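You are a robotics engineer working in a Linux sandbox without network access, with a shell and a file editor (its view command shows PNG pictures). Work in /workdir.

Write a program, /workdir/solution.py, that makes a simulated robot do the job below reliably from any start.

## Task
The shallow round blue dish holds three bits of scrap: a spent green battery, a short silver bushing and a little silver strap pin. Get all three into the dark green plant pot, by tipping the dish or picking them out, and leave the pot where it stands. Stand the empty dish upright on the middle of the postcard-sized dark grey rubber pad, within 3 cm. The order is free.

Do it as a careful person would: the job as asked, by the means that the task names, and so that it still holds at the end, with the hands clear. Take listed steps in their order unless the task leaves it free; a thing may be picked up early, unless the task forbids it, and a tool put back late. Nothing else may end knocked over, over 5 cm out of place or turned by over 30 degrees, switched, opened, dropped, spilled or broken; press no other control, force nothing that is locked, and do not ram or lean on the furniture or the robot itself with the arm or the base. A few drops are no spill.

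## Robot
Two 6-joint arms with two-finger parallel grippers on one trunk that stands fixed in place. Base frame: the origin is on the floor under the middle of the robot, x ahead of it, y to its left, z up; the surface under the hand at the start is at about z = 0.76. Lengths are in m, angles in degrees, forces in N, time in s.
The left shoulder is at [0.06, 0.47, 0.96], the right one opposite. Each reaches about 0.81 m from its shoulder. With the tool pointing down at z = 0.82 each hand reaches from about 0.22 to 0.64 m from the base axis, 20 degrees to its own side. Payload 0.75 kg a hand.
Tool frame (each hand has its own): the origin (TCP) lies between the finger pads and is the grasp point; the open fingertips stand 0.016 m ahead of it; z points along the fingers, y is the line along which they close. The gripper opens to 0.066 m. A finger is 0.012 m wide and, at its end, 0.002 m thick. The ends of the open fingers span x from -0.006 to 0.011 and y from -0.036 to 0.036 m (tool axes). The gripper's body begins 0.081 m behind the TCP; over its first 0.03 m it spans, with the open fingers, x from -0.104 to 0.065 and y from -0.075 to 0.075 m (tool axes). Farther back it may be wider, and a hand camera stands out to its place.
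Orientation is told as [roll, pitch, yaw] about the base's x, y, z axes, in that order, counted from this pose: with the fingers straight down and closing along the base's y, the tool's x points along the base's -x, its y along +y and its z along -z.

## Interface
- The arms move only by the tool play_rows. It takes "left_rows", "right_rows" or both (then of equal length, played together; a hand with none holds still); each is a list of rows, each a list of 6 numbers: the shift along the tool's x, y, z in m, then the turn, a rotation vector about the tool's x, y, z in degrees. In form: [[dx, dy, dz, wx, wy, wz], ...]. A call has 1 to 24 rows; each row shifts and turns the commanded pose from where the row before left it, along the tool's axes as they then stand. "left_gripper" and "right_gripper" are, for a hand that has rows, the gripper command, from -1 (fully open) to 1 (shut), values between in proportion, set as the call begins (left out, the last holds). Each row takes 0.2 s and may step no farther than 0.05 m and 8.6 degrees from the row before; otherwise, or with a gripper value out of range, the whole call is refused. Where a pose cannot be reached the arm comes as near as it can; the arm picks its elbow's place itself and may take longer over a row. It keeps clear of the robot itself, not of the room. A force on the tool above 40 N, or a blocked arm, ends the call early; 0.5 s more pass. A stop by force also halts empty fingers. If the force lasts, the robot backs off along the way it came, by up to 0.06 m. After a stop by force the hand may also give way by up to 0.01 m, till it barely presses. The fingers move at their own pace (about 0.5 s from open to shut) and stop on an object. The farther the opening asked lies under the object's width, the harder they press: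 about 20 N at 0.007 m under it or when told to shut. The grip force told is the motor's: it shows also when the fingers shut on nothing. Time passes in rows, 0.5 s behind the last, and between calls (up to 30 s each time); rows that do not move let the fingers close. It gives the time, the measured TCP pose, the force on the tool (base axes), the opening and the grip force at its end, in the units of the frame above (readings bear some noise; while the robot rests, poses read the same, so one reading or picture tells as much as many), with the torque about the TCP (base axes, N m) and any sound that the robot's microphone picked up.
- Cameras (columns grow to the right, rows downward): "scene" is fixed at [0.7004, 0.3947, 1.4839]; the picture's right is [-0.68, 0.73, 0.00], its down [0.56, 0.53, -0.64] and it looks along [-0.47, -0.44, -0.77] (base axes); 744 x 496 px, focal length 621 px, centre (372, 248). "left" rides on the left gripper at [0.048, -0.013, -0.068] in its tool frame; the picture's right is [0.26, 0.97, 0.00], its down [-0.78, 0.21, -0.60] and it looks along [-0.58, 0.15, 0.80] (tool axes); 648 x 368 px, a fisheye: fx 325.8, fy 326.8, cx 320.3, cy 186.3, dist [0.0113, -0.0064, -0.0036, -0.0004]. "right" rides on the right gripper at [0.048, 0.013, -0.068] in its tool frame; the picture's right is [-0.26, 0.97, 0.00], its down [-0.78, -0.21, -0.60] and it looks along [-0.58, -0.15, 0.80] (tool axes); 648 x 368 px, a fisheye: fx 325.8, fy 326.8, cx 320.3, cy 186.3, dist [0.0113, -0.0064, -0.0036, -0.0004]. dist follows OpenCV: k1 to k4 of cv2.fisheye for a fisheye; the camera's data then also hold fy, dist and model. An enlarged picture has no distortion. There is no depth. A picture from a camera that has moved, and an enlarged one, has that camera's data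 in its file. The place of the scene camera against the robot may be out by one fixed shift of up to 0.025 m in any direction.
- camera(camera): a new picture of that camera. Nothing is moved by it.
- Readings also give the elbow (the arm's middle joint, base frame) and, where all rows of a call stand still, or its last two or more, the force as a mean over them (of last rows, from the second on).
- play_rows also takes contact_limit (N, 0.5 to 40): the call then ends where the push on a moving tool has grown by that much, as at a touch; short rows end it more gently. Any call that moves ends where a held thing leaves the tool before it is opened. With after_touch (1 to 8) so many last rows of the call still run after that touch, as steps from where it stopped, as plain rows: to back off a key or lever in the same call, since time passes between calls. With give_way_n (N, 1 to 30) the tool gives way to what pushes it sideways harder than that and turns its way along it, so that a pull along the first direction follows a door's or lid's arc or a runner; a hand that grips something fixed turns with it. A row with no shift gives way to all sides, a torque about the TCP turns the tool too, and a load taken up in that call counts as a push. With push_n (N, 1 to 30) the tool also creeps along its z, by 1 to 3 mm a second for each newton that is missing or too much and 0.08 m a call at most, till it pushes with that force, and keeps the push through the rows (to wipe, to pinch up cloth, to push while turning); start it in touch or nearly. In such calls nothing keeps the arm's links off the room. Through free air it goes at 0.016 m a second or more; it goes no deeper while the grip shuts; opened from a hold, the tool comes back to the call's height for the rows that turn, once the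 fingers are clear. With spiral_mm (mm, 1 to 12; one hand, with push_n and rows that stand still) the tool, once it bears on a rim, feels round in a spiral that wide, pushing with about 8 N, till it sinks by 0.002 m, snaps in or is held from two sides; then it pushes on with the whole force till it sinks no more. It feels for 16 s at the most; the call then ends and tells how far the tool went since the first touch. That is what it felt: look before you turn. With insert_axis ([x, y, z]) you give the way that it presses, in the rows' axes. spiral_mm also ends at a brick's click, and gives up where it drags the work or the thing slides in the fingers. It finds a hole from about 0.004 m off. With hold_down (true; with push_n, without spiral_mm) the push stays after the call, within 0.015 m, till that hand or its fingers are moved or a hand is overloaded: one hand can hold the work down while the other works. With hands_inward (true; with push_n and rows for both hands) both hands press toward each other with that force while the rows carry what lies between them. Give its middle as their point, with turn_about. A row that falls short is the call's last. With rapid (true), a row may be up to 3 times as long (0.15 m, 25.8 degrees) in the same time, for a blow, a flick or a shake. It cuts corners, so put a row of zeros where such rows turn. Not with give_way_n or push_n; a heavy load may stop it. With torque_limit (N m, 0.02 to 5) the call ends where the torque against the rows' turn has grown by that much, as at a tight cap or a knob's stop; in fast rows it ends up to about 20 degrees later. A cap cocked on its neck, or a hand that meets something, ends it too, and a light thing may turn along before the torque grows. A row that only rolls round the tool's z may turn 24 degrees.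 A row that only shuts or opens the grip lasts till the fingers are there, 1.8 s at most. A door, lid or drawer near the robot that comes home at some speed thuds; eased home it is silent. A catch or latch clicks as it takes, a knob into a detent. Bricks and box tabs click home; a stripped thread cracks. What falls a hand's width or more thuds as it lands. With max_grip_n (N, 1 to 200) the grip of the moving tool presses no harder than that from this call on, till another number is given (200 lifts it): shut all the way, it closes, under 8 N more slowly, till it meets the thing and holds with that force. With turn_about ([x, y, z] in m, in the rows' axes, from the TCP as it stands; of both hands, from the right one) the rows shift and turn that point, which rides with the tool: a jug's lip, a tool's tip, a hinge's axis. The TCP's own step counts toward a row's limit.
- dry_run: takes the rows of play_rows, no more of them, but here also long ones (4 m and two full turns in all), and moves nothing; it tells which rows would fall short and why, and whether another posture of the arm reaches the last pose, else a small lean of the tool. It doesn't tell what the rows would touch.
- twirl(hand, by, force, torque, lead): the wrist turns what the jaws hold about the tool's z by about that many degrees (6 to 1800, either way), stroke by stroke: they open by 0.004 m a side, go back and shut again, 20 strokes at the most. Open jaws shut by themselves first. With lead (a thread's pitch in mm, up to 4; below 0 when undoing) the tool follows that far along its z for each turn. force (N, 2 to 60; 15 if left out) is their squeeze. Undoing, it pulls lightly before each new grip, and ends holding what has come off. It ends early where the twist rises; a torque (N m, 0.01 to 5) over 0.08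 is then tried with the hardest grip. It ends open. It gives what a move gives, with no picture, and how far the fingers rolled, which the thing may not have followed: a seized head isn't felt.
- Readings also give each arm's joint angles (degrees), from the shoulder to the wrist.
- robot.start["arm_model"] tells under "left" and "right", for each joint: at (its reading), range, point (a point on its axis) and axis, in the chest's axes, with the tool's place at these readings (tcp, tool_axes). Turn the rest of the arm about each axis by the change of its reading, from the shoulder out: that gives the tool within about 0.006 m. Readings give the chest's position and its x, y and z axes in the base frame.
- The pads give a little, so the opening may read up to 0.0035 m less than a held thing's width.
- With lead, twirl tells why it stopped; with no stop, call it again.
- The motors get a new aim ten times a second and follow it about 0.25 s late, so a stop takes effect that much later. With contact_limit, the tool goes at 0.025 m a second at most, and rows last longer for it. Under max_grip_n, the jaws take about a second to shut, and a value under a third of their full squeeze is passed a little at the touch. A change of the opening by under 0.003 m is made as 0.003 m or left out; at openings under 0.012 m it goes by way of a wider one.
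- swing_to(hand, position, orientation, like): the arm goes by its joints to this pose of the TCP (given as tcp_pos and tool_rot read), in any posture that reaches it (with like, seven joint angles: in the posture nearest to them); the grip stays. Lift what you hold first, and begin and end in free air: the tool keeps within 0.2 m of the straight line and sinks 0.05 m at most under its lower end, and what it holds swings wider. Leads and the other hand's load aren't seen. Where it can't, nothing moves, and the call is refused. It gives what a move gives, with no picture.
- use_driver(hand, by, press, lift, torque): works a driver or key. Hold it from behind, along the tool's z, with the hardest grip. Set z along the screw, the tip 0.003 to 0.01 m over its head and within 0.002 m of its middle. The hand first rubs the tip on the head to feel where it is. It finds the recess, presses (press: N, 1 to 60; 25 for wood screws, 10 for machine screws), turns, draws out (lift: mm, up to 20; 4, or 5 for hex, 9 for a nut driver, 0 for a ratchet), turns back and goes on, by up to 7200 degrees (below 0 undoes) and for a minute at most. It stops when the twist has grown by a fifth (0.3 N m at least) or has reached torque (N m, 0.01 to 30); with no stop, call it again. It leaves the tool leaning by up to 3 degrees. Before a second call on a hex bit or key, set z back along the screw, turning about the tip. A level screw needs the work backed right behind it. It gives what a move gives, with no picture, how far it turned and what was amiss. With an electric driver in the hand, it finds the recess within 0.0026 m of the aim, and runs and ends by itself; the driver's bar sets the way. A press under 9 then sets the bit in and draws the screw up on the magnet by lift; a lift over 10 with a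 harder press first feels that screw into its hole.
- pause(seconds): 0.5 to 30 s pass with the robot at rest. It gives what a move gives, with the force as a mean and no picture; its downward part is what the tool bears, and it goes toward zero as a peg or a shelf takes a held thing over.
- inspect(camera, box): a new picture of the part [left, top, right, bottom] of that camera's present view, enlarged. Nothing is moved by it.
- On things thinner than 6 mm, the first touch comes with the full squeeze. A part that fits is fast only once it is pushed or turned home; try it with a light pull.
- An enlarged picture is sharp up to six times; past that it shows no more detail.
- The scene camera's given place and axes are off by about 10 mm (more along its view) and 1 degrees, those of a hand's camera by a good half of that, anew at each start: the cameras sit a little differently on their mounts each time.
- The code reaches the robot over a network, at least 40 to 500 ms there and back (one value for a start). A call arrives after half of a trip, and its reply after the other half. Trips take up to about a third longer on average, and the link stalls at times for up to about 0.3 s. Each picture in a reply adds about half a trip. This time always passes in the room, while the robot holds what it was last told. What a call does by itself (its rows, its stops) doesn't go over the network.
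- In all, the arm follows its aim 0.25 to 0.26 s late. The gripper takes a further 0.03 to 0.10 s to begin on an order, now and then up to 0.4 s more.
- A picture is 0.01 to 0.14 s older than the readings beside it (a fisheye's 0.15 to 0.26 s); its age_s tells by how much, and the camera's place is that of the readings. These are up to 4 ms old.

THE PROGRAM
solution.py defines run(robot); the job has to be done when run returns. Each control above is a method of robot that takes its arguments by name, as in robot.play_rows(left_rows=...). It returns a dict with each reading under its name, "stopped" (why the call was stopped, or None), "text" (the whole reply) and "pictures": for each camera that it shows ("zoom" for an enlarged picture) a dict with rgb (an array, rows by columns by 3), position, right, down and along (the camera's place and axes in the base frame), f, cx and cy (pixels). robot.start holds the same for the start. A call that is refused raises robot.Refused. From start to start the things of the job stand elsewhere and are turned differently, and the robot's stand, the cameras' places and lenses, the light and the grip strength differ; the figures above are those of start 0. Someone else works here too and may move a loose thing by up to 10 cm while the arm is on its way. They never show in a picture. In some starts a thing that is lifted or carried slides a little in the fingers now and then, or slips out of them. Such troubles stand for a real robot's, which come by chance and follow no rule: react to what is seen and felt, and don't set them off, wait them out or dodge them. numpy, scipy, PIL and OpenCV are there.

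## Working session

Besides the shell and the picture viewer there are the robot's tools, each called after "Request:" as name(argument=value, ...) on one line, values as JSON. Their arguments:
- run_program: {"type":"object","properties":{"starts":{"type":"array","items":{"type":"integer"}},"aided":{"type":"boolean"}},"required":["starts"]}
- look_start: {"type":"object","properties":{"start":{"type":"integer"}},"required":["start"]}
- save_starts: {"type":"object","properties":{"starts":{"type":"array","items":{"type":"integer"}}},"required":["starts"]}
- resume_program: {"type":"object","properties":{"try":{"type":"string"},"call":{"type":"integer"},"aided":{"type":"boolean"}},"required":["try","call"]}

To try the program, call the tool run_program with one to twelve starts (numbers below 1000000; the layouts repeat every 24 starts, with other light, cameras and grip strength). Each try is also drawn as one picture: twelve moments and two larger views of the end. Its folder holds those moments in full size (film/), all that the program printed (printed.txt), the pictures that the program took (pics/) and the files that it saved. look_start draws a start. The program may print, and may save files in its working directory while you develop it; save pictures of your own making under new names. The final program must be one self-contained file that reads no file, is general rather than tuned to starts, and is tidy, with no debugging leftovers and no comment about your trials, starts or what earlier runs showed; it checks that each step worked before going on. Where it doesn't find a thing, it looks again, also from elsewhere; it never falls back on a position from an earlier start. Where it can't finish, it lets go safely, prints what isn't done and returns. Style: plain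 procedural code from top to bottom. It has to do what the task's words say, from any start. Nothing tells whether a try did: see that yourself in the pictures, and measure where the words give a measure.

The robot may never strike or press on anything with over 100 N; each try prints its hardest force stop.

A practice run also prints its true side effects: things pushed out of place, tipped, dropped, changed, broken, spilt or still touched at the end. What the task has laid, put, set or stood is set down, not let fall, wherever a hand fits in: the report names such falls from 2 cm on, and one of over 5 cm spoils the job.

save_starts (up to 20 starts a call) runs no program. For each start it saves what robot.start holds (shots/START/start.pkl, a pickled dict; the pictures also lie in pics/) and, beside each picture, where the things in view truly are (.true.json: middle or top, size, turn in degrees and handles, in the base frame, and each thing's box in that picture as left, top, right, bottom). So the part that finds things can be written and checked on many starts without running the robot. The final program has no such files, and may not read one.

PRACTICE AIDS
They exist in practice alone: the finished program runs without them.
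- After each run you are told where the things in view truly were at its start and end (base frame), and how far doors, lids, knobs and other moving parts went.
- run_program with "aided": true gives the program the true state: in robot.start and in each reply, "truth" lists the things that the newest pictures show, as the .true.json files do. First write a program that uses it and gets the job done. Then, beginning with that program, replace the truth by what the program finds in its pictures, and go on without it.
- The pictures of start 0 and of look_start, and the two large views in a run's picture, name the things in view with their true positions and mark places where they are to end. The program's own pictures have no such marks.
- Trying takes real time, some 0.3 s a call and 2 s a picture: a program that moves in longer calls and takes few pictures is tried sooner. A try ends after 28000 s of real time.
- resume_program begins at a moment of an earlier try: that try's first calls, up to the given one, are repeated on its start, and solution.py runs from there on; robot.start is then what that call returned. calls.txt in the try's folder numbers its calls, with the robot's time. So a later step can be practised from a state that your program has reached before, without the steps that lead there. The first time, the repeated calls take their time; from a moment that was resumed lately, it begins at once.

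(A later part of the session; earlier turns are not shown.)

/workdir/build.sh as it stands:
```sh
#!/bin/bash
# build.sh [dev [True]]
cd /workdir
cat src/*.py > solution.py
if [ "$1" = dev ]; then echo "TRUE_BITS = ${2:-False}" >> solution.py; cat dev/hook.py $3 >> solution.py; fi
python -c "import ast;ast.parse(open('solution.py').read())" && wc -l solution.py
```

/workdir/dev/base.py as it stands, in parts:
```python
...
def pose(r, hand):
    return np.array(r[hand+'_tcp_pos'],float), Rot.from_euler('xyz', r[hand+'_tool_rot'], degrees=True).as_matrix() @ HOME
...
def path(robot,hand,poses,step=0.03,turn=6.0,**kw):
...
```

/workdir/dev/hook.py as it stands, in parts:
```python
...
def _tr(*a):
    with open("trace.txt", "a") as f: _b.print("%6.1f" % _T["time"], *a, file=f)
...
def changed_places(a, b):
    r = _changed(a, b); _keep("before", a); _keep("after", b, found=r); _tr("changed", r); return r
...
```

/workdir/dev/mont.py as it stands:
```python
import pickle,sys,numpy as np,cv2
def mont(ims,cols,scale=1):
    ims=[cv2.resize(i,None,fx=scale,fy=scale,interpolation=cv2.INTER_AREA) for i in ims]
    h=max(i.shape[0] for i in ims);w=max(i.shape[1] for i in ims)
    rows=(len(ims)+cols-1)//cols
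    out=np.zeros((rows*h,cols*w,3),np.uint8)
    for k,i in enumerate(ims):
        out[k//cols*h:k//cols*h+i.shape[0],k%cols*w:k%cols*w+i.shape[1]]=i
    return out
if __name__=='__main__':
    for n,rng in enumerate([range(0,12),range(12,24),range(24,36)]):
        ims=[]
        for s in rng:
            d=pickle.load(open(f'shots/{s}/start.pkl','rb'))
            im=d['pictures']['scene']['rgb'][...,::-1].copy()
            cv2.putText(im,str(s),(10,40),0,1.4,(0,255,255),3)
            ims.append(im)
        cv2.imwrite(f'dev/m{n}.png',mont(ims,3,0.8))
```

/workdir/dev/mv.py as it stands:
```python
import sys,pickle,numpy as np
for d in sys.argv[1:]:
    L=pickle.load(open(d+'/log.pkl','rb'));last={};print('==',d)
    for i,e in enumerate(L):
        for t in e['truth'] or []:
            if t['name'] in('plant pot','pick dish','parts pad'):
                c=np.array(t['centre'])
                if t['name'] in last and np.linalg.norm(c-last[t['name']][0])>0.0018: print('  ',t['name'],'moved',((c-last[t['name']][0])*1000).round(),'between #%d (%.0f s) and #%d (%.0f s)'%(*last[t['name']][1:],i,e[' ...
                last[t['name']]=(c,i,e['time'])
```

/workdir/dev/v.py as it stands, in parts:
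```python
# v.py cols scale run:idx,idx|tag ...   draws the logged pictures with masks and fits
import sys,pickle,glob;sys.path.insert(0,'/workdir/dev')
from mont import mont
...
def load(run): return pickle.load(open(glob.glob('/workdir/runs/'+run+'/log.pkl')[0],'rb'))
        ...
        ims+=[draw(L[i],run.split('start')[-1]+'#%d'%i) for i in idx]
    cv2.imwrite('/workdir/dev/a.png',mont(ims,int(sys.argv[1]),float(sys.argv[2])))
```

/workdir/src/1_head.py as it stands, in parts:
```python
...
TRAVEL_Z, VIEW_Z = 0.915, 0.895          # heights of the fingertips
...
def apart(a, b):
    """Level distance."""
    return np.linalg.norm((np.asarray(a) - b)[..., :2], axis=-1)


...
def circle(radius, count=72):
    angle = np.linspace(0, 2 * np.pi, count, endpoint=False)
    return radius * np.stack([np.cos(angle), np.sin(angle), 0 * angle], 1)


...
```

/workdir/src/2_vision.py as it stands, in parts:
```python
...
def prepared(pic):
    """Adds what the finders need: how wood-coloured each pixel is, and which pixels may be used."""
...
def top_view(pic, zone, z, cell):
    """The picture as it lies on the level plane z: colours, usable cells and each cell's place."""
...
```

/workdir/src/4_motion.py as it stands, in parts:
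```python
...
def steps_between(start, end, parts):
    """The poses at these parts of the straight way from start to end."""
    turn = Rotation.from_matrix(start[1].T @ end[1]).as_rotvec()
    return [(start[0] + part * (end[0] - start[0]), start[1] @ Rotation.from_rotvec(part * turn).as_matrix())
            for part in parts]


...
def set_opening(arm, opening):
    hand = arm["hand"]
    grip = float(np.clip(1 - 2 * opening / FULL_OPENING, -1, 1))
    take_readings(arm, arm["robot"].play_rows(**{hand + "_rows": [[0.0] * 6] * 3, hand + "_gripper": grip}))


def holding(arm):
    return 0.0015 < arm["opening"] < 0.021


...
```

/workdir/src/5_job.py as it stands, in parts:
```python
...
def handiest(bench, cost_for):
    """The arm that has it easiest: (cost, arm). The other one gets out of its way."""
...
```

Request:
run_program(starts=[12,14,15,16,18,19,20,21], aided=true)

```text
start 12: the program ran to its end; ended at 241 s after 109 calls; force stops 0; side effects: none; picture: runs/012_start12/film.png
truly, at the start (base frame, m): aa battery middle [0.512, 0.18, 0.774], turned -90.0 degrees; plant pot middle [0.508, -0.071, 0.803], turned -127.0 degrees; tuner bushing middle [0.484, 0.164, 0.775], turned -90.0 degrees; strap pin middle [0.484, 0.196, 0.772], turned -90.0 degrees; pick dish middle [0.5, 0.18, 0.772], turned -90.0 degrees; parts pad middle [0.344, 0.201, 0.761], turned -64.0 degrees; sanding block middle [0.62, -0.03, 0.773], turned -20.0 degrees; cross screwdriver middle [0.6, -0.26, 0.775], turned -82.0 degrees; flat screwdriver middle [0.655, -0.26, 0.775], turned -86.0 degrees
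truly, at the end (base frame, m): plant pot middle [0.51, -0.08, 0.803], turned -128.0 degrees; tuner bushing middle [0.494, -0.095, 0.772], turned 138.0 degrees; pick dish middle [0.344, 0.204, 0.774], turned -130.0 degrees; parts pad middle [0.344, 0.201, 0.761], turned -64.0 degrees
truly, parts that move: polisher switch turns from -24 (shut) to 24 (open) degrees: -24 at the start, -24 to -24 on the way, -24 at the end

start 14: the program ran to its end; ended at 244 s after 112 calls; force stops 0; side effects: none; picture: runs/012_start14/film.png
truly, at the start (base frame, m): aa battery middle [0.462, 0.13, 0.774], turned -90.0 degrees; plant pot middle [0.447, -0.084, 0.803], turned -37.0 degrees; tuner bushing middle [0.434, 0.114, 0.775], turned -90.0 degrees; strap pin middle [0.434, 0.146, 0.772], turned -90.0 degrees; pick dish middle [0.45, 0.13, 0.772], turned -90.0 degrees; parts pad middle [0.32, -0.019, 0.761], turned -78.0 degrees; buffing cloth middle [0.603, 0.328, 0.763], its own corners [[0.496, 0.424, 0.763], [0.504, 0.228, 0.763], [0.703, 0.235, 0.763], [0.695, 0.432, 0.763]], 100% lying open; sanding block middle [0.57, -0.08, 0.773], turned -20.0 degrees; guitar pick middle [0.531, 0.558, 0.761], turned 60.0 degrees; cross screwdriver middle [0.55, -0.31, 0.775], turned -82.0 degrees
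truly, at the end (base frame, m): aa battery middle [0.447, -0.088, 0.771], turned -75.0 degrees; plant pot middle [0.446, -0.086, 0.803], turned -36.0 degrees; tuner bushing middle [0.423, -0.09, 0.772], turned 145.0 degrees; strap pin middle [0.434, -0.103, 0.77], turned 47.0 degrees; pick dish middle [0.32, -0.019, 0.774], turned -108.0 degrees; parts pad middle [0.32, -0.019, 0.761], turned -78.0 degrees; guitar pick middle [0.531, 0.558, 0.761], turned 60.0 degrees; cross screwdriver middle [0.55, -0.31, 0.775], turned -82.0 degrees; buffing cloth middle [0.603, 0.328, 0.763], its own corners [[0.496, 0.424, 0.763], [0.504, 0.228, 0.763], [0.703, 0.235, 0.763], [0.695, 0.432, 0.763]], 100% lying open; flat screwdriver middle [0.605, -0.31, 0.775], turned -86.0 degrees

start 15: the program ran to its end; ended at 241 s after 114 calls; force stops 0; side effects: none; picture: runs/012_start15/film.png
truly, at the start (base frame, m): aa battery middle [0.462, 0.13, 0.774], turned -90.0 degrees; plant pot middle [0.401, -0.05, 0.803], turned 175.0 degrees; tuner bushing middle [0.434, 0.114, 0.775], turned -90.0 degrees; strap pin middle [0.434, 0.146, 0.772], turned -90.0 degrees; pick dish middle [0.45, 0.13, 0.772], turned -90.0 degrees; parts pad middle [0.311, 0.192, 0.761], turned 179.0 degrees; buffing cloth middle [0.603, 0.328, 0.763], its own corners [[0.496, 0.424, 0.763], [0.504, 0.228, 0.763], [0.703, 0.235, 0.763], [0.695, 0.432, 0.763]], 100% lying open; sanding block middle [0.57, -0.08, 0.773], turned -20.0 degrees; guitar pick middle [0.531, 0.558, 0.761], turned 60.0 degrees
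truly, at the end (base frame, m): aa battery middle [0.397, -0.055, 0.771], turned -76.0 degrees; plant pot middle [0.403, -0.053, 0.803], turned 175.0 degrees; pick dish middle [0.312, 0.187, 0.774], turned -119.0 degrees; parts pad middle [0.311, 0.192, 0.761], turned 179.0 degrees; cross screwdriver middle [0.55, -0.31, 0.775], turned -82.0 degrees; buffing cloth middle [0.603, 0.328, 0.763], its own corners [[0.496, 0.424, 0.763], [0.504, 0.228, 0.763], [0.703, 0.235, 0.763], [0.695, 0.432, 0.763]], 100% lying open; flat screwdriver middle [0.605, -0.31, 0.775], turned -86.0 degrees

start 16: the program ran to its end; ended at 252 s after 115 calls; force stops 0; side effects: none; picture: runs/012_start16/film.png
truly, at the start (base frame, m): aa battery middle [0.462, 0.13, 0.774], turned -90.0 degrees; plant pot middle [0.437, -0.068, 0.803], turned -109.0 degrees; tuner bushing middle [0.434, 0.114, 0.775], turned -90.0 degrees; strap pin middle [0.434, 0.146, 0.772], turned -90.0 degrees; pick dish middle [0.45, 0.13, 0.772], turned -90.0 degrees; parts pad middle [0.309, 0.012, 0.761], turned -91.0 degrees; sanding block middle [0.57, -0.08, 0.773], turned -20.0 degrees; cross screwdriver middle [0.55, -0.31, 0.775], turned -82.0 degrees; rosewood blank middle [0.67, 0.05, 0.763], turned -87.0 degrees; flat screwdriver middle [0.605, -0.31, 0.775], turned -86.0 degrees
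truly, at the end (base frame, m): aa battery middle [0.441, -0.082, 0.789], turned -80.0 degrees; plant pot middle [0.437, -0.069, 0.803], turned -109.0 degrees; pick dish middle [0.309, 0.008, 0.774], turned -110.0 degrees; parts pad middle [0.309, 0.012, 0.761], turned -91.0 degrees; cross screwdriver middle [0.55, -0.31, 0.775], turned -82.0 degrees; buffing cloth middle [0.603, 0.328, 0.763], its own corners [[0.496, 0.424, 0.763], [0.504, 0.228, 0.763], [0.703, 0.235, 0.763], [0.695, 0.432, 0.763]], 100% lying open; flat screwdriver middle [0.605, -0.31, 0.775], turned -86.0 degrees

start 18: the program ran to its end; ended at 229 s after 114 calls; force stops 0; side effects: none; picture: runs/012_start18/film.png
truly, at the start (base frame, m): aa battery middle [0.512, 0.18, 0.774], turned -90.0 degrees; plant pot middle [0.456, -0.062, 0.803], turned 80.0 degrees; tuner bushing middle [0.484, 0.164, 0.775], turned -90.0 degrees; strap pin middle [0.484, 0.196, 0.772], turned -90.0 degrees; pick dish middle [0.5, 0.18, 0.772], turned -90.0 degrees; parts pad middle [0.317, 0.023, 0.761], turned 22.0 degrees; sanding block middle [0.62, -0.03, 0.773], turned -20.0 degrees; cross screwdriver middle [0.6, -0.26, 0.775], turned -82.0 degrees; flat screwdriver middle [0.655, -0.26, 0.775], turned -86.0 degrees
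truly, at the end (base frame, m): aa battery middle [0.46, -0.08, 0.79], turned -69.0 degrees; plant pot middle [0.456, -0.062, 0.803], turned 80.0 degrees; pick dish middle [0.318, 0.018, 0.774], turned -110.0 degrees; parts pad middle [0.317, 0.023, 0.761], turned 22.0 degrees; buffing cloth middle [0.653, 0.378, 0.763], its own corners [[0.546, 0.475, 0.763], [0.554, 0.278, 0.763], [0.753, 0.285, 0.763], [0.745, 0.482, 0.763]], 100% lying open

start 19: the program ran to its end; ended at 255 s after 119 calls; force stops 0; side effects: none; picture: runs/012_start19/film.png
truly, at the start (base frame, m): aa battery middle [0.462, 0.03, 0.774], turned -90.0 degrees; plant pot middle [0.466, -0.152, 0.803], turned -3.0 degrees; tuner bushing middle [0.434, 0.014, 0.775], turned -90.0 degrees; strap pin middle [0.434, 0.046, 0.772], turned -90.0 degrees; pick dish middle [0.45, 0.03, 0.772], turned -90.0 degrees; parts pad middle [0.311, -0.13, 0.761], turned 118.0 degrees; buffing cloth middle [0.603, 0.228, 0.763], its own corners [[0.496, 0.325, 0.763], [0.504, 0.128, 0.763], [0.703, 0.135, 0.763], [0.695, 0.332, 0.763]], 100% lying open; sanding block middle [0.57, -0.18, 0.773], turned -20.0 degrees
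truly, at the end (base frame, m): plant pot middle [0.465, -0.166, 0.803], turned -2.0 degrees; tuner bushing middle [0.473, -0.148, 0.769], turned -125.0 degrees; strap pin middle [0.447, -0.155, 0.769], turned -105.0 degrees; pick dish middle [0.31, -0.131, 0.774], turned -111.0 degrees; parts pad middle [0.311, -0.13, 0.761], turned 118.0 degrees; guitar pick middle [0.531, 0.458, 0.761], turned 60.0 degrees; guitar pick middle [0.533, 0.584, 0.761], turned -40.0 degrees; guitar pick middle [0.559, 0.528, 0.761], turned 10.0 degrees; guitar pick middle [0.548, 0.641, 0.761], turned -90.0 degrees; guitar jack plug middle [0.63, 0.578, 0.767], turned 177.0 degrees

start 20: the program ran to its end; ended at 251 s after 114 calls; force stops 0; side effects: none; picture: runs/012_start20/film.png
truly, at the start (base frame, m): aa battery middle [0.512, 0.18, 0.774], turned -90.0 degrees; plant pot middle [0.486, -0.049, 0.803], turned 32.0 degrees; tuner bushing middle [0.484, 0.164, 0.775], turned -90.0 degrees; strap pin middle [0.484, 0.196, 0.772], turned -90.0 degrees; pick dish middle [0.5, 0.18, 0.772], turned -90.0 degrees; parts pad middle [0.297, 0.001, 0.761], turned 120.0 degrees
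truly, at the end (base frame, m): plant pot middle [0.488, -0.053, 0.803], turned 32.0 degrees; pick dish middle [0.298, -0.005, 0.774], turned -119.0 degrees; parts pad middle [0.297, 0.001, 0.761], turned 120.0 degrees

start 21: the program ran to its end; ended at 239 s after 111 calls; force stops 0; side effects: none; picture: runs/012_start21/film.png
truly, at the start (base frame, m): aa battery middle [0.462, 0.03, 0.774], turned -90.0 degrees; plant pot middle [0.4, -0.089, 0.803], turned -137.0 degrees; tuner bushing middle [0.434, 0.014, 0.775], turned -90.0 degrees; strap pin middle [0.434, 0.046, 0.772], turned -90.0 degrees; pick dish middle [0.45, 0.03, 0.772], turned -90.0 degrees; parts pad middle [0.286, 0.057, 0.761], turned 20.0 degrees; buffing cloth middle [0.603, 0.228, 0.763], its own corners [[0.496, 0.324, 0.763], [0.504, 0.128, 0.763], [0.703, 0.135, 0.763], [0.695, 0.332, 0.763]], 100% lying open; sanding block middle [0.57, -0.18, 0.773], turned -20.0 degrees
truly, at the end (base frame, m): aa battery middle [0.399, -0.094, 0.771], turned -77.0 degrees; plant pot middle [0.401, -0.091, 0.803], turned -137.0 degrees; pick dish middle [0.286, 0.055, 0.774], turned -132.0 degrees; parts pad middle [0.286, 0.057, 0.761], turned 20.0 degrees; cross screwdriver middle [0.55, -0.41, 0.775], turned -82.0 degrees; flat screwdriver middle [0.605, -0.41, 0.775], turned -86.0 degrees
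```

```bash
cd /workdir; cat > dev/s.sh <<'E'
#!/bin/bash
# short summary of traces
for d in "$@"; do echo "== $d"; grep -E "STOP stop|None|False|grip 0.0 |bits#|changed|handiest|put_back|bring_dish|fetch_stray|pick_from_bench" $d/trace.txt | grep -vE "vs true None$|park|carry_dish|dish_on_pad|feel_down|handiest.*[( ][012]\.[0-9]+, 'left" | sed -E 's/ +/ /g; s/stopped in row//; s/; the commanded.*//; s/ drift.*//; s/grip 0.0 -> /w/; s/bits#([0-9]+) \[[^]]*\] 0.0[0-9]+ (\[[^]]*\]).*/b\1\2/' | cut -c1-90 | tr '\n' '|'; echo; done
E
dev/s.sh runs/012*; python dev/mv.py runs/012* | grep -v "scene dish"
```

```text
== runs/012_start12
 30.5 b6[0.59, 0.52]| 47.3 w0.0129| 74.5 b14[0.64, 0.51, 0.04]| 96.1 w0.0105| 130.0 b22[0.6, 0.04]| 146.8 w0.0086| 175.6 b30[0.03]| 218.9 w0.0043|
== runs/012_start14
 25.9 b4[0.71, 0.53]| 50.2 w0.0132| 76.3 b12[0.56, 0.42, 0.02]| 96.0 w0.0106| 127.5 b20[0.61, 0.02]| 143.8 w0.0086| 170.8 b29[0.01]| 219.1 w0.0043|
== runs/012_start15
 30.4 b6[0.62, 0.43]| 55.6 w0.0129| 81.0 b14[0.58, 0.4, 0.03]| 99.7 w0.0089| 125.3 b23[0.39, 0.01]| 144.6 w0.0104| 174.3 b31[0.01]| 220.8 w0.0041|
== runs/012_start16
 30.2 b6[0.68, 0.55]| 54.9 w0.0132| 80.0 b14[0.62, 0.4, 0.02]| 103.1 w0.0106| 129.9 b22[0.61, 0.02]| 149.3 w0.0106| 181.1 b30[0.02]| 227.6 w0.0046|
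== runs/012_start18
 23.4 b4[0.54, 0.38]| 37.5 w0.013| 62.7 b13[0.52, 0.4, 0.02]| 85.0 w0.0067| 109.4 b21[0.61, 0.02]| 134.0 w0.0105| 159.8 b29[0.02]| 205.2 w0.0045|
== runs/012_start19
 32.7 b6[0.72, 0.58]| 57.8 w0.0133| 85.2 b14[0.47, 0.46, 0.03]| 100.5 w0.009| 132.4 handiest -> (1.81, 'right')| 144.7 b22[0.46, 0.03]| 161.4 w0.0105| 176.3 handiest -> (1.64, 'right')| 185.8 b31[0.03]| 228.1 w0.0034|
== runs/012_start20
 32.3 b6[0.68, 0.52]| 56.0 w0.013| 81.5 b14[0.46, 0.46, 0.02]| 100.8 w0.0103| 132.5 b22[0.57, 0.03]| 146.8 w0.0084| 174.4 b30[0.03]| 223.4 w0.0043|
== runs/012_start21
 27.2 b4[0.45, 0.44]| 52.4 w0.013| 75.5 b12[0.51, 0.37, 0.02]| 94.7 w0.0103| 122.8 b20[0.59, 0.02]| 146.4 w0.0084| 170.6 b28[0.01]| 216.8 w0.0031|
== runs/012_start12
   plant pot moved [ 3. -8.  0.] between #11 (62 s) and #12 (74 s) hand dish
== runs/012_start14
   pick dish moved [-2.  1.  0.] between #14 (92 s) and #15 (109 s) hand pot
   pick dish moved [-1. -2.  0.] between #23 (140 s) and #24 (152 s) hand pot
== runs/012_start15
   plant pot moved [ 1. -2.  0.] between #11 (69 s) and #12 (81 s) hand dish
== runs/012_start16
== runs/012_start18
   pick dish moved [-3.  2.  0.] between #23 (130 s) and #24 (142 s) hand pot
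== runs/012_start19
   plant pot moved [ -1. -14.   0.] between #11 (74 s) and #12 (85 s) hand dish
   pick dish moved [1. 3. 0.] between #25 (158 s) and #26 (169 s) hand pot
== runs/012_start20
   plant pot moved [ 2. -3.  0.] between #11 (69 s) and #12 (82 s) hand dish
   pick dish moved [-1. -2.  0.] between #24 (143 s) and #25 (155 s) hand pot
== runs/012_start21
   pick dish moved [-2.  0.  0.] between #6 (49 s) and #7 (59 s) hand pot
   pick dish moved [ 3. -5.  0.] between #22 (143 s) and #23 (154 s) hand pot
```

```bash
cd /workdir; cat > dev/h_drop.py <<'E'

_travel = travel
_D = {"n": 0}
def travel(arm, pose, height=TRAVEL_Z):
    if holding(arm) and arm["opening"] > 0.005 and pose[0][2] > 0.88 and apart(pose[0], arm["pose"][0]) > 0.04 and arm["pose"][0][2] < 0.8:
        rng = np.random.default_rng(int(arm["robot"].start["pictures"]["scene"]["rgb"].sum()) + 1)
        which, part = rng.integers(0, 3), rng.uniform(0.3, 0.75)
        _D["n"] += 1
        if _D["n"] - 1 == which:
            tip = arm["pose"][0]
            tip = np.append((tip + part * (pose[0] - tip))[:2], TRAVEL_Z)
            _travel(arm, (tip, steps_between(arm["pose"], pose, [part])[0][1]))
            _tr("DROP", arm["opening"], arm["pose"][0])
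            set_opening(arm, 0.03); set_opening(arm, 0.0)
            return False
    return _travel(arm, pose, height)
E
./build.sh dev False dev/h_drop.py
```

```text
1152 solution.py
```

Request:
run_program(starts=[24,25,26,27,29,32], aided=true)

```text
start 24: the program ran to its end; ended at 424 s after 191 calls; force stops 0; side effects: none; picture: runs/013_start24/film.png
truly, at the start (base frame, m): aa battery middle [0.512, 0.18, 0.774], turned -90.0 degrees; plant pot middle [0.47, -0.097, 0.803], turned 5.0 degrees; tuner bushing middle [0.484, 0.164, 0.775], turned -90.0 degrees; strap pin middle [0.484, 0.196, 0.772], turned -90.0 degrees; pick dish middle [0.5, 0.18, 0.772], turned -90.0 degrees; parts pad middle [0.288, 0.084, 0.761], turned 107.0 degrees; sanding block middle [0.62, -0.03, 0.773], turned -20.0 degrees
truly, at the end (base frame, m): plant pot middle [0.472, -0.107, 0.803], turned 1.0 degrees; strap pin middle [0.531, 0.138, 0.766], turned 127.0 degrees; pick dish middle [0.292, 0.094, 0.774], turned -141.0 degrees; parts pad middle [0.288, 0.084, 0.761], turned 107.0 degrees
Not done: only 2 of the 3 bits are known to be in the pot.

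start 25: the program ran to its end; ended at 454 s after 209 calls; force stops 0; side effects: none; picture: runs/013_start25/film.png
truly, at the start (base frame, m): aa battery middle [0.512, 0.18, 0.774], turned -90.0 degrees; plant pot middle [0.498, -0.026, 0.803], turned -157.0 degrees; tuner bushing middle [0.484, 0.164, 0.775], turned -90.0 degrees; strap pin middle [0.484, 0.196, 0.772], turned -90.0 degrees; pick dish middle [0.5, 0.18, 0.772], turned -90.0 degrees; parts pad middle [0.299, 0.034, 0.761], turned 120.0 degrees; sanding block middle [0.62, -0.03, 0.773], turned -20.0 degrees; cross screwdriver middle [0.6, -0.26, 0.775], turned -82.0 degrees
truly, at the end (base frame, m): plant pot middle [0.5, -0.029, 0.803], turned -157.0 degrees; pick dish middle [0.297, 0.036, 0.774], turned -151.0 degrees; parts pad middle [0.299, 0.034, 0.761], turned 120.0 degrees; guitar pick middle [0.581, 0.608, 0.761], turned 60.0 degrees; buffing cloth middle [0.653, 0.378, 0.763], its own corners [[0.546, 0.474, 0.763], [0.554, 0.278, 0.763], [0.753, 0.285, 0.763], [0.745, 0.482, 0.763]], 100% lying open
truly, parts that move: amp tone knob turns from 0 (shut) to 300 (open) degrees: 150 at the start, 150 to 150 on the way, 150 at the end; amp gain knob turns from 0 (shut) to 300 (open) degrees: 90 at the start, 90 to 90 on the way, 90 at the end; amp volume knob turns from 0 (shut) to 300 (open) degrees: 0 at the start, 0 to 0 on the way, 0 at the end; polisher switch turns from -24 (shut) to 24 (open) degrees: -24 at the start, -24 to -24 on the way, -24 at the end

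start 26: the program ran to its end; ended at 424 s after 187 calls; force stops 0; side effects: none; picture: runs/013_start26/film.png
truly, at the start (base frame, m): aa battery middle [0.462, 0.08, 0.774], turned -90.0 degrees; plant pot middle [0.446, -0.064, 0.803], turned -106.0 degrees; tuner bushing middle [0.434, 0.064, 0.775], turned -90.0 degrees; strap pin middle [0.434, 0.096, 0.772], turned -90.0 degrees; pick dish middle [0.45, 0.08, 0.772], turned -90.0 degrees; parts pad middle [0.29, 0.067, 0.761], turned -138.0 degrees; sanding block middle [0.57, -0.13, 0.773], turned -20.0 degrees; cross screwdriver middle [0.55, -0.36, 0.775], turned -82.0 degrees; flat screwdriver middle [0.605, -0.36, 0.775], turned -86.0 degrees
truly, at the end (base frame, m): aa battery middle [0.452, -0.082, 0.789], turned -64.0 degrees; plant pot middle [0.446, -0.064, 0.803], turned -106.0 degrees; tuner bushing middle [0.375, -0.1, 0.765], turned -5.0 degrees; strap pin middle [0.47, -0.069, 0.769], turned 131.0 degrees; pick dish middle [0.293, 0.069, 0.774], turned -134.0 degrees; parts pad middle [0.29, 0.067, 0.761], turned -139.0 degrees; cross screwdriver middle [0.55, -0.36, 0.775], turned -82.0 degrees; flat screwdriver middle [0.605, -0.36, 0.775], turned -86.0 degrees
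Not done: only 2 of the 3 bits are known to be in the pot.

start 27: the program ran to its end; ended at 343 s after 151 calls; force stops 0; side effects: none; picture: runs/013_start27/film.png
truly, at the start (base frame, m): aa battery middle [0.512, 0.18, 0.774], turned -90.0 degrees; plant pot middle [0.405, -0.093, 0.803], turned 51.0 degrees; tuner bushing middle [0.484, 0.164, 0.775], turned -90.0 degrees; strap pin middle [0.484, 0.196, 0.772], turned -90.0 degrees; pick dish middle [0.5, 0.18, 0.772], turned -90.0 degrees; parts pad middle [0.316, 0.192, 0.761], turned 178.0 degrees; sanding block middle [0.62, -0.03, 0.773], turned -20.0 degrees
truly, at the end (base frame, m): plant pot middle [0.406, -0.094, 0.803], turned 51.0 degrees; pick dish middle [0.316, 0.2, 0.774], turned -130.0 degrees; parts pad middle [0.316, 0.192, 0.761], turned 178.0 degrees

start 29: the program ran to its end; ended at 322 s after 154 calls; force stops 0; side effects: none; picture: runs/013_start29/film.png
truly, at the start (base frame, m): aa battery middle [0.462, 0.13, 0.774], turned -90.0 degrees; plant pot middle [0.42, -0.138, 0.803], turned 167.0 degrees; tuner bushing middle [0.434, 0.114, 0.775], turned -90.0 degrees; strap pin middle [0.434, 0.146, 0.772], turned -90.0 degrees; pick dish middle [0.45, 0.13, 0.772], turned -90.0 degrees; parts pad middle [0.281, 0.002, 0.761], turned 22.0 degrees; sanding block middle [0.57, -0.08, 0.773], turned -20.0 degrees; cross screwdriver middle [0.55, -0.31, 0.775], turned -82.0 degrees; flat screwdriver middle [0.605, -0.31, 0.775], turned -86.0 degrees; buffing cloth middle [0.603, 0.328, 0.763], its own corners [[0.496, 0.425, 0.763], [0.504, 0.228, 0.763], [0.703, 0.235, 0.763], [0.695, 0.432, 0.763]],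 100% lying open
truly, at the end (base frame, m): aa battery middle [0.426, -0.16, 0.771], turned 21.0 degrees; plant pot middle [0.422, -0.15, 0.803], turned 167.0 degrees; tuner bushing middle [0.411, -0.128, 0.772], turned 14.0 degrees; pick dish middle [0.282, 0.005, 0.774], turned -112.0 degrees; parts pad middle [0.281, 0.002, 0.761], turned 22.0 degrees; cross screwdriver middle [0.55, -0.31, 0.775], turned -82.0 degrees; buffing cloth middle [0.603, 0.328, 0.763], its own corners [[0.496, 0.425, 0.763], [0.504, 0.228, 0.763], [0.703, 0.235, 0.763], [0.695, 0.432, 0.763]], 100% lying open; flat screwdriver middle [0.605, -0.31, 0.775], turned -86.0 degrees

start 32: the program ran to its end; ended at 603 s after 259 calls; force stops 0; side effects: none; picture: runs/013_start32/film.png
truly, at the start (base frame, m): aa battery middle [0.462, 0.03, 0.774], turned -90.0 degrees; plant pot middle [0.44, -0.135, 0.803], turned -1.0 degrees; tuner bushing middle [0.434, 0.014, 0.775], turned -90.0 degrees; strap pin middle [0.434, 0.046, 0.772], turned -90.0 degrees; pick dish middle [0.45, 0.03, 0.772], turned -90.0 degrees; parts pad middle [0.305, -0.11, 0.761], turned 32.0 degrees; sanding block middle [0.57, -0.18, 0.773], turned -20.0 degrees; cross screwdriver middle [0.55, -0.41, 0.775], turned -82.0 degrees; buffing cloth middle [0.603, 0.228, 0.763], its own corners [[0.496, 0.325, 0.763], [0.504, 0.128, 0.763], [0.703, 0.135, 0.763], [0.695, 0.332, 0.763]], 100% lying open; flat screwdriver middle [0.605, -0.41, 0.775], turned -86.0 degrees; rosewood blank middle [0.67, -0.05, 0.763], turned -87.0 degrees; brass control plate middle [0.71, -0.25, 0.761], turned -70.0 degrees
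truly, at the end (base frame, m): aa battery middle [0.435, -0.133, 0.771], turned -74.0 degrees; plant pot middle [0.44, -0.135, 0.803], turned -1.0 degrees; tuner bushing middle [0.413, -0.097, 0.768], turned -15.0 degrees; strap pin middle [0.452, -0.129, 0.77], turned -119.0 degrees; pick dish middle [0.307, -0.108, 0.774], turned -94.0 degrees; parts pad middle [0.305, -0.11, 0.761], turned 32.0 degrees; guitar pick middle [0.531, 0.458, 0.761], turned 60.0 degrees; cross screwdriver middle [0.55, -0.41, 0.775], turned -82.0 degrees; guitar pick middle [0.533, 0.584, 0.761], turned -40.0 degrees; guitar pick middle [0.559, 0.528, 0.761], turned 10.0 degrees; flat screwdriver middle [0.605, -0.41, 0.775], turned -86.0 degrees; guitar pick middle [0.548, 0.641, 0.761], turned -90.0 degrees
Not done: only 2 of the 3 bits are known to be in the pot.
```

```bash
cd /workdir; for s in 24 25 26 27 29 32; do echo "=== $s"; awk '/DROP/{f=1} f' runs/013_start$s/trace.txt | grep -E "DROP|changed|bits#|pick_from|plan_pick -> \(([3-9]|[0-9]{2,3})\.|grip 0.0 |feel_down|home_in -> None|STOP" | grep -v "plan_pick -> (4[23]" | sed -E 's/array//g; s/ +/ /g; s/ drift.*//' | cut -c1-190 | head -32; done
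```

```text
=== 24
 91.2 DROP 0.0105 [0.4526 0.0843 0.9146]
 93.9 grip 0.0 -> 0.0
 96.5 plan_pick -> (387.07, (([ 0.7 , -0.7 , -0.15]), ([ 0.27, 0.45, -0.85])))
 103.3 bits#17 [0.4913 0.1768 0.7614] 0.039 [0.66, 0.04] [(([-16.2, -18.4]), ([0., 0.]))] true [([-16., -16.])]
 115.8 grip 0.0 -> 0.009
 115.8 pick_from_dish -> True
 132.6 plan_pick -> (381.17, (([ 0.87, -0.5 , 0. ]), ([ 0.25, 0.43, -0.87])))
 142.7 bits#25 [0.4904 0.1762 0.7623] 0.039 [0.02] [] true []
 157.0 changed []
 157.0 plan_pick -> (5.82, (([ 0.64, -0.77, 0. ]), ([ 0.31, 0.26, -0.91])))
 169.9 bits#31 [0.4451 0.0839 0.7556] 0.065 [0.0] [] true []
 169.9 pick_from_bench -> False
 172.8 plan_pick -> (480.27, (([-0.87, -0.5 , 0. ]), ([ 0.25, -0.43, -0.87])))
 195.1 bits#34 [ 0.4882 -0.1871 0.7556] 0.065 [0.0] [] true []
 195.1 pick_from_bench -> False
 198.2 plan_pick -> (368.24, (([ 0.87, -0.5 , 0. ]), ([ 0.25, 0.43, -0.87])))
 220.7 bits#37 [0.4971 0.1749 0.7703] 0.039 [0.05] [] true []
 259.2 grip 0.0 -> 0.0043
 300.8 bits#46 [0.2874 0.1008 0.77 ] 0.039 [0.03] [] true []
 313.4 changed [([0.2485, 0.0855, 0.76 ]), ([0.457 , 0.1695, 0.76 ]), ([0.463, 0.129, 0.76 ])]
 326.2 bits#52 [0.2333 0.1101 0.7633] 0.065 [0.3, 0.27, 0.27] [(([-28.4, 3.5]), ([-0., 1.])), (([ 1.4, 43.6]), ([-0., 0.])), (([ 9.1, -42.7]), ([-0., 0.]))] true []
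 343.6 bits#55 [0.2048 0.1136 0.7633] 0.035 [0.24] [] true []
 343.6 home_in -> None
 343.6 pick_from_bench -> False
 346.7 plan_pick -> (274.21, (([ 0.79, -0.61, -0.08]), ([ 0.25, 0.44, -0.86])))
 357.2 bits#58 [0.4418 0.1941 0.7633] 0.065 [0.0] [] true []
 357.2 pick_from_bench -> False
 360.0 plan_pick -> (80.32, (([ 0.87, -0.5 , 0. ]), ([ 0.25, 0.43, -0.87])))
 364.7 bits#61 [0.4478 0.1536 0.7633] 0.065 [0.0] [] true []
 364.7 pick_from_bench -> False
 367.6 plan_pick -> (6.45, (([ 0.64, -0.77, 0. ]), ([ 0.38, 0.32, -0.87])))
 372.9 bits#64 [0.4471 0.0965 0.7633] 0.065 [0.0] [] true []
=== 25
 161.2 DROP 0.0089 [0.4635 0.0452 0.917 ]
 164.7 grip 0.0 -> 0.0
 168.0 plan_pick -> (524.93, (([ 0.7 , -0.7 , -0.15]), ([ 0.27, 0.45, -0.85])))
 174.5 bits#30 [0.495 0.1871 0.7636] 0.039 [0.01] [] true []
 185.2 changed [([0.5695, 0.2325, 0.76 ]), ([0.568 , 0.0495, 0.76 ]), ([ 0.523, -0.042, 0.76 ])]
 196.7 bits#36 [0.5564 0.2044 0.7569] 0.065 [0.0] [] true []
 196.7 pick_from_bench -> False
 200.2 plan_pick -> (20.01, (([ 0.95, -0.27, 0.16]), ([ 0.03, -0.44, -0.9 ])))
 200.2 plan_pick -> (37.76, (([ 0.87, -0.5 , 0. ]), ([ 0.25, 0.43, -0.87])))
 208.5 bits#39 [0.5549 0.0214 0.7569] 0.065 [0.22] [] true []
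 208.5 pick_from_bench -> False
 212.1 plan_pick -> (40.07, (([-0.64, -0.77, 0. ]), ([ 0.38, -0.32, -0.87])))
 212.1 plan_pick -> (8.25, (([0.95, 0.31, 0.08]), ([-0.06, 0.41, -0.91])))
 235.7 bits#42 [ 0.5099 -0.0701 0.7569] 0.065 [0.0] [] true []
 235.7 pick_from_bench -> False
 239.4 plan_pick -> (22.83, (([-0.27, -0.95, -0.16]), ([ 0.44, 0.03, -0.9 ])))
 261.7 bits#45 [0.4632 0.0442 0.7569] 0.065 [0.26, 0.0] [(([40.8, -6.7]), ([-6., 0.]))] true []
 261.7 plan_pick -> (8.45, (([ 1. , -0.01, 0.08]), ([ 0.07, -0.31, -0.95])))
 276.9 bits#48 [0.5041 0.0375 0.7569] 0.035 [0.4, 0.07] [(([ 4.8, -0.7]), ([-0., 0.]))] true []
 278.9 bits#51 [0.5088 0.0368 0.7569] 0.035 [0.39, 0.05] [(([-0.2, 0.2]), ([-0., 0.]))] true []
 288.8 feel_down -> None
 290.9 bits#54 [0.5086 0.037 0.7634] 0.035 [0.44, 0.05] [(([-0.7, 4.4]), ([-0., 0.]))] true []
 292.9 bits#57 [0.508 0.0415 0.7634] 0.035 [0.42, 0.06] [(([ 0.1, -0.4]), ([-0., 0.]))] true []
 297.5 grip 0.0 -> 0.0
 297.5 pick_from_bench -> False
 302.5 plan_pick -> (36.77, (([ 0.5 , -0.87, 0. ]), ([ 0.43, 0.25, -0.87])))
 315.5 bits#60 [0.506 0.0583 0.7569] 0.065 [0.38, 0.0] [(([-27.1, -32.6]), ([-1., 2.]))] true []
 315.5 plan_pick -> (6.24, (([-0.91, -0.41, 0. ]), ([ 0.17, -0.37, -0.91])))
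 336.6 bits#63 [0.479 0.0257 0.7569] 0.035 [0.31, 0.01] [(([-0.9, -2.5]), ([-0., 0.]))] true []
 338.6 bits#66 [0.4781 0.0232 0.7569] 0.035 [0.32, 0.0] [(([-0. , 0.1]), ([-0., 0.]))] true []
 349.7 feel_down -> None
 351.7 bits#69 [0.478 0.0233 0.7614] 0.035 [0.31, 0.0] [(([0.3, 0.2]), ([-0., 0.]))] true []
=== 26
 84.0 DROP 0.0086 [0.4339 0.0285 0.9166]
 87.0 grip 0.0 -> 0.0
 89.8 plan_pick -> (7.1, (([ 0.34, -0.94, 0. ]), ([ 0.47, 0.17, -0.87])))
 94.8 bits#17 [0.451 0.0799 0.7655] 0.039 [0.41, 0.02] [(([-16.4, 15.6]), ([-0., 0.]))] true [([-16., 16.])]
 113.4 grip 0.0 -> 0.0106
 113.4 pick_from_dish -> True
 133.8 plan_pick -> (6.84, (([ 0.34, -0.94, 0. ]), ([ 0.47, 0.17, -0.87])))
 143.1 bits#25 [0.4508 0.0806 0.7655] 0.039 [0.01] [] true []
 152.7 changed []
 152.7 plan_pick -> (6.52, (([-0.31, -0.95, -0.08]), ([ 0.41, -0.06, -0.91])))
 165.8 bits#31 [0.434 0.0289 0.7588] 0.065 [0.0] [] true []
 165.8 pick_from_bench -> False
 169.3 plan_pick -> (10.43, (([ 0.07, 0.98, -0.16]), ([ 0.4 , -0.17, -0.9 ])))
 189.6 bits#34 [ 0.3797 -0.1132 0.7588] 0.065 [0.14] [] true []
 189.6 pick_from_bench -> False
 193.0 plan_pick -> (6.94, (([ 0.34, -0.94, 0. ]), ([ 0.47, 0.17, -0.87])))
 212.4 bits#37 [0.4482 0.0797 0.7647] 0.039 [0.02] [] true []
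 252.2 grip 0.0 -> 0.003
 292.8 bits#46 [0.2934 0.0623 0.7677] 0.039 [0.01] [] true []
 305.6 changed [([0.4765, 0.1335, 0.76 ]), ([0.3325, 0.039 , 0.76 ]), ([0.3115, 0.1245, 0.76 ])]
 305.6 plan_pick -> (40.3, (([ 0.64, -0.77, 0. ]), ([ 0.38, 0.32, -0.87])))
 316.9 bits#52 [0.4723 0.1196 0.761 ] 0.065 [0.0] [] true []
 316.9 pick_from_bench -> False
 338.4 bits#55 [0.3283 0.0251 0.761 ] 0.065 [0.01] [] true []
 338.4 pick_from_bench -> False
 363.4 bits#58 [0.3073 0.1106 0.761 ] 0.065 [0.1] [] true []
 363.4 pick_from_bench -> False
 366.7 plan_pick -> (5.6, (([-0.31, -0.95, -0.08]), ([ 0.41, -0.06, -0.91])))
 375.1 bits#61 [0.4354 0.0216 0.761 ] 0.065 [0.0] [] true []
 375.1 pick_from_bench -> False
 378.7 plan_pick -> (11.03, (([-0.34, -0.94, 0. ]), ([ 0.47, -0.17, -0.87])))
 400.6 bits#64 [ 0.3811 -0.1204 0.761 ] 0.065 [0.14] [] true []
=== 27
 52.0 DROP 0.013 [0.4693 0.0911 0.9143]
 55.4 grip 0.0 -> 0.0
 58.6 plan_pick -> (399.53, (([ 0.7 , -0.7 , -0.15]), ([ 0.27, 0.45, -0.85])))
 64.2 bits#11 [0.4993 0.1767 0.7688] 0.039 [0.57, 0.56, 0.04] [(([-15. , -17.6]), ([0., 0.])), (([-17.3, 14.5]), ([-0., 0.]))] true [([-16., -16.]), ([-16., 16.])]
 91.5 grip 0.0 -> 0.0086
 91.5 pick_from_dish -> True
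 110.5 plan_pick -> (390.0, (([ 0.7 , -0.7 , -0.15]), ([ 0.27, 0.45, -0.85])))
 121.3 bits#19 [0.4974 0.1694 0.7668] 0.039 [0.44, 0.02] [(([-16.8, 15. ]), ([-0., 0.]))] true [([-16., 16.])]
 143.2 grip 0.0 -> 0.0104
 143.2 pick_from_dish -> True
 167.7 plan_pick -> (333.15, (([ 0.7 , -0.7 , -0.15]), ([ 0.27, 0.45, -0.85])))
 178.0 bits#27 [0.4968 0.1696 0.767 ] 0.039 [0.02] [] true []
 190.8 changed [([0.457 , 0.1245, 0.76 ]), ([0.46 , 0.084, 0.76 ]), ([0.5215, 0.2145, 0.76 ])]
 190.8 plan_pick -> (27.34, (([ 0.87, -0.5 , 0. ]), ([ 0.25, 0.43, -0.87])))
 205.2 bits#33 [0.4785 0.1098 0.7603] 0.065 [0.02] [(([-11.2, -23.2]), ([-1., 18.]))] true []
 224.6 bits#36 [0.4674 0.0866 0.7603] 0.035 [0.0] [(([ 0.2, 11.3]), ([-2., 18.]))] true []
 226.9 bits#39 [0.4676 0.0979 0.7603] 0.035 [0.01] [(([ 0.9, -1. ]), ([-2., 18.]))] true []
 239.5 feel_down -> None
 241.7 bits#42 [0.4685 0.0969 0.7628] 0.035 [0.01] [(([0.4, 0.5]), ([-2., 18.]))] true []
 246.8 grip 0.0 -> 0.013
 246.8 pick_from_bench -> True
 264.0 plan_pick -> (330.02, (([ 0.7 , -0.7 , -0.15]), ([ 0.27, 0.45, -0.85])))
 274.6 bits#48 [0.4987 0.1759 0.7686] 0.039 [0.09] [] true []
 317.4 grip 0.0 -> 0.004
=== 29
 94.5 DROP 0.0103 [0.4126 0.0102 0.9157]
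 98.1 grip 0.0 -> 0.0
 101.5 plan_pick -> (20.14, (([ 0.67, -0.74, -0.08]), ([ 0.33, 0.39, -0.86])))
 108.1 bits#17 [0.45 0.1289 0.7681] 0.039 [0.56, 0.02] [(([-16.8, -17.7]), ([-0., -0.]))] true [([-16., -16.])]
 123.5 grip 0.0 -> 0.0087
 123.5 pick_from_dish -> True
 141.6 plan_pick -> (19.6, (([ 0.67, -0.74, -0.08]), ([ 0.33, 0.39, -0.86])))
 152.2 bits#25 [0.4482 0.1288 0.7676] 0.039 [0.01] [] true []
 162.3 changed [([ 0.409 , -0.0465, 0.76 ]), ([0.496, 0.159, 0.76 ]), ([ 0.454, -0.183, 0.76 ])]
 176.3 bits#31 [ 0.4059 -0.054 0.7609] 0.065 [0.57, 0.11] [(([-3.7, 0.2]), ([-0., -0.]))] true []
 195.3 bits#34 [ 0.4022 -0.0538 0.7609] 0.035 [0.6, 0.0] [(([2.1, 0.8]), ([0., 0.]))] true []
 197.4 bits#37 [ 0.4043 -0.0529 0.7609] 0.035 [0.6, 0.0] [(([-0.5, -0.1]), ([0., 0.]))] true []
 209.9 feel_down -> None
 211.9 bits#40 [ 0.4038 -0.0531 0.7603] 0.035 [0.57, 0.0] [(([-0.3, -0.6]), ([0., 0.]))] true []
 213.9 bits#43 [ 0.4035 -0.0537 0.7603] 0.035 [0.62, 0.0] [(([0.7, 0.4]), ([0., 0.]))] true []
 215.9 bits#46 [ 0.4042 -0.0532 0.7603] 0.035 [0.6, 0.0] [(([-0.3, 0.4]), ([0., 0.]))] true []
 217.9 bits#49 [ 0.404 -0.0529 0.7603] 0.035 [0.61, 0.0] [(([-0.2, -0.2]), ([0., 0.]))] true []
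 222.5 grip 0.0 -> 0.0103
 222.5 pick_from_bench -> True
 238.8 plan_pick -> (18.53, (([ 0.67, -0.74, -0.08]), ([ 0.33, 0.39, -0.86])))
 257.9 bits#55 [0.4485 0.128 0.768 ] 0.039 [0.01] [] true []
 295.8 grip 0.0 -> 0.0034
=== 32
 145.9 DROP 0.0085 [ 0.4207 -0.0391 0.9204]
 148.9 grip 0.0 -> 0.0
 156.6 bits#25 [0.4533 0.0248 0.77 ] 0.039 [0.14] [] true []
 166.5 changed [([0.4945, 0. , 0.76 ]), ([0.5035, 0.039 , 0.76 ])]
 166.5 plan_pick -> (3.65, (([-0.14, -0.99, -0.08]), ([ 0.41, 0.02, -0.91])))
 179.2 bits#31 [ 0.4965 -0.0038 0.7633] 0.065 [0.0] [] true []
 179.2 pick_from_bench -> False
 182.5 plan_pick -> (5.4, (([ 0.37, -0.92, -0.08]), ([ 0.35, 0.22, -0.91])))
 187.4 bits#34 [0.5055 0.0352 0.7633] 0.065 [0.0] [] true []
 187.4 pick_from_bench -> False
 213.2 bits#37 [ 0.422 -0.0401 0.7633] 0.065 [0.43, 0.01] [(([ -5.8, -57.8]), ([0., 0.]))] true []
 213.2 plan_pick -> (28.82, (([-0.77, -0.64, 0. ]), ([ 0.32, -0.38, -0.87])))
 216.3 pick_from_bench -> False
 218.9 plan_pick -> (5.51, (([-0.77, -0.64, 0. ]), ([ 0.32, -0.38, -0.87])))
 228.3 bits#40 [ 0.3574 -0.1396 0.7633] 0.065 [0.2] [] true []
 228.3 pick_from_bench -> False
 252.4 bits#43 [0.4534 0.0249 0.7705] 0.039 [0.15, 0.01] [(([-27.1, -18.4]), ([0., 0.]))] true []
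 252.4 plan_pick -> (17.78, (([ 0.49, -0.87, 0.09]), ([ 0.13, -0.02, -0.99])))
 275.9 grip 0.0 -> 0.0
 275.9 pick_from_dish -> False
 288.4 bits#48 [0.4464 0.0293 0.7635] 0.039 [0.02] [] true []
 299.7 changed [([0.5005, 0.042 , 0.76 ])]
 299.7 plan_pick -> (5.84, (([ 0.37, -0.92, -0.08]), ([ 0.35, 0.22, -0.91])))
 312.5 bits#54 [0.4983 0.0379 0.7568] 0.065 [0.0] [] true []
 312.5 pick_from_bench -> False
 335.7 bits#57 [ 0.4178 -0.0404 0.7568] 0.065 [0.51, 0.04] [(([ 1.7, -54.2]), ([0., 0.]))] true []
 335.7 plan_pick -> (20.78, (([-0.82, -0.55, -0.16]), ([ 0.35, -0.26, -0.9 ])))
 338.4 pick_from_bench -> False
 341.0 plan_pick -> (8.35, (([-0.77, -0.64, 0. ]), ([ 0.26, -0.31, -0.91])))
 349.3 bits#60 [ 0.3532 -0.14 0.7568] 0.065 [0.09] [] true []
 349.3 pick_from_bench -> False
 372.4 bits#63 [0.4466 0.0298 0.7637] 0.039 [0.02] [] true []
```

```bash
cd /workdir; cat > dev/t_diff.py <<'E'
import sys;sys.path.insert(0,'/workdir/dev')
from v import *
ims=[]
for run in sys.argv[1:]:
    L=load(run);i=[i for i,e in enumerate(L) if e['tag']=='before'][0]
    P=[{**prepared(e['pic']),'usable':e['usable'].astype(np.float32)} for e in L[i:i+2]]
    z=(0.25,0.65,-0.25,0.3)
    (a,ua,pl),(b,ub,_)=[top_view(p,z,0.767,0.0015) for p in P]
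    ch=np.log((b+25)/(a+25));ch-=np.median(ch[ua&ub],0)
    d=np.clip(128+ch*300,0,255)*(ua&ub)[...,None]
    row=[x[...,::-1].astype(np.uint8).copy() for x in (a,b,d)]
    for q in changed_places(*P): cv2.circle(row[1],(int((q[1]-z[2])/0.0015),int((q[0]-z[0])/0.0015)),12,(0,255,0),1)
    cv2.putText(row[0],run,(2,12),0,0.4,(0,255,255),1);ims+=row
cv2.imwrite('dev/a.png',mont(ims,3,1))
E
python dev/t_diff.py 013_start24 013_start25 013_start26 013_start29 013_start32
```

```text
(no output)
```

View /workdir/dev/a.png

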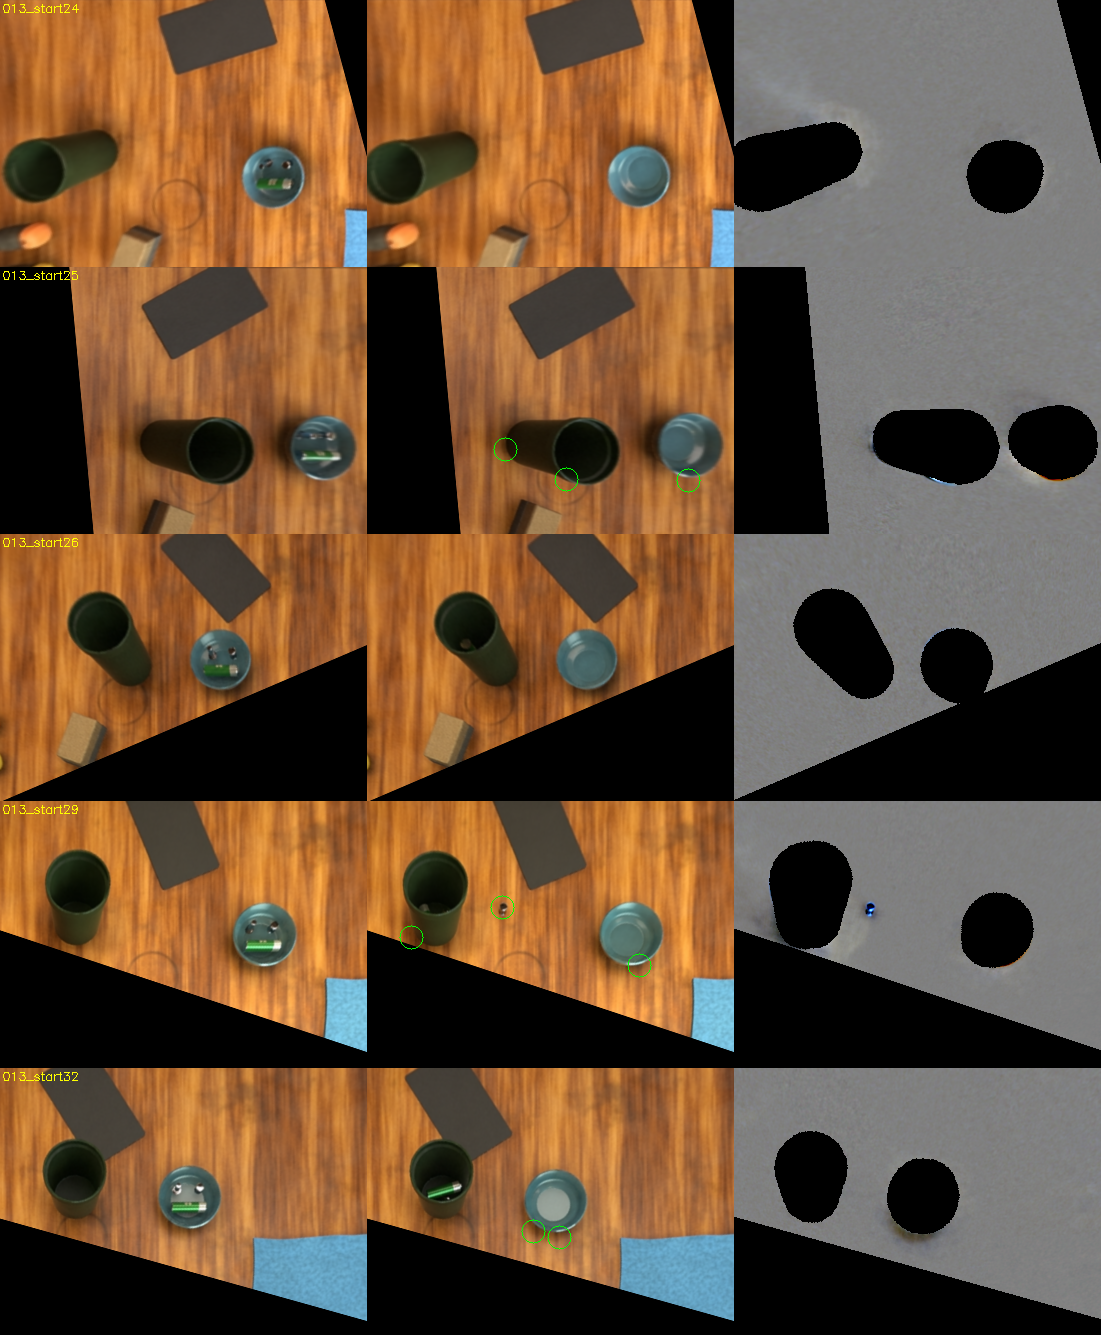

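```bash
cd /workdir; python dev/v.py 3 0.8 013_start24:31,37,52 013_start25:39,45,54 013_start26:31,34,55 013_start32:37,40,57
```

```text
(no output)
```

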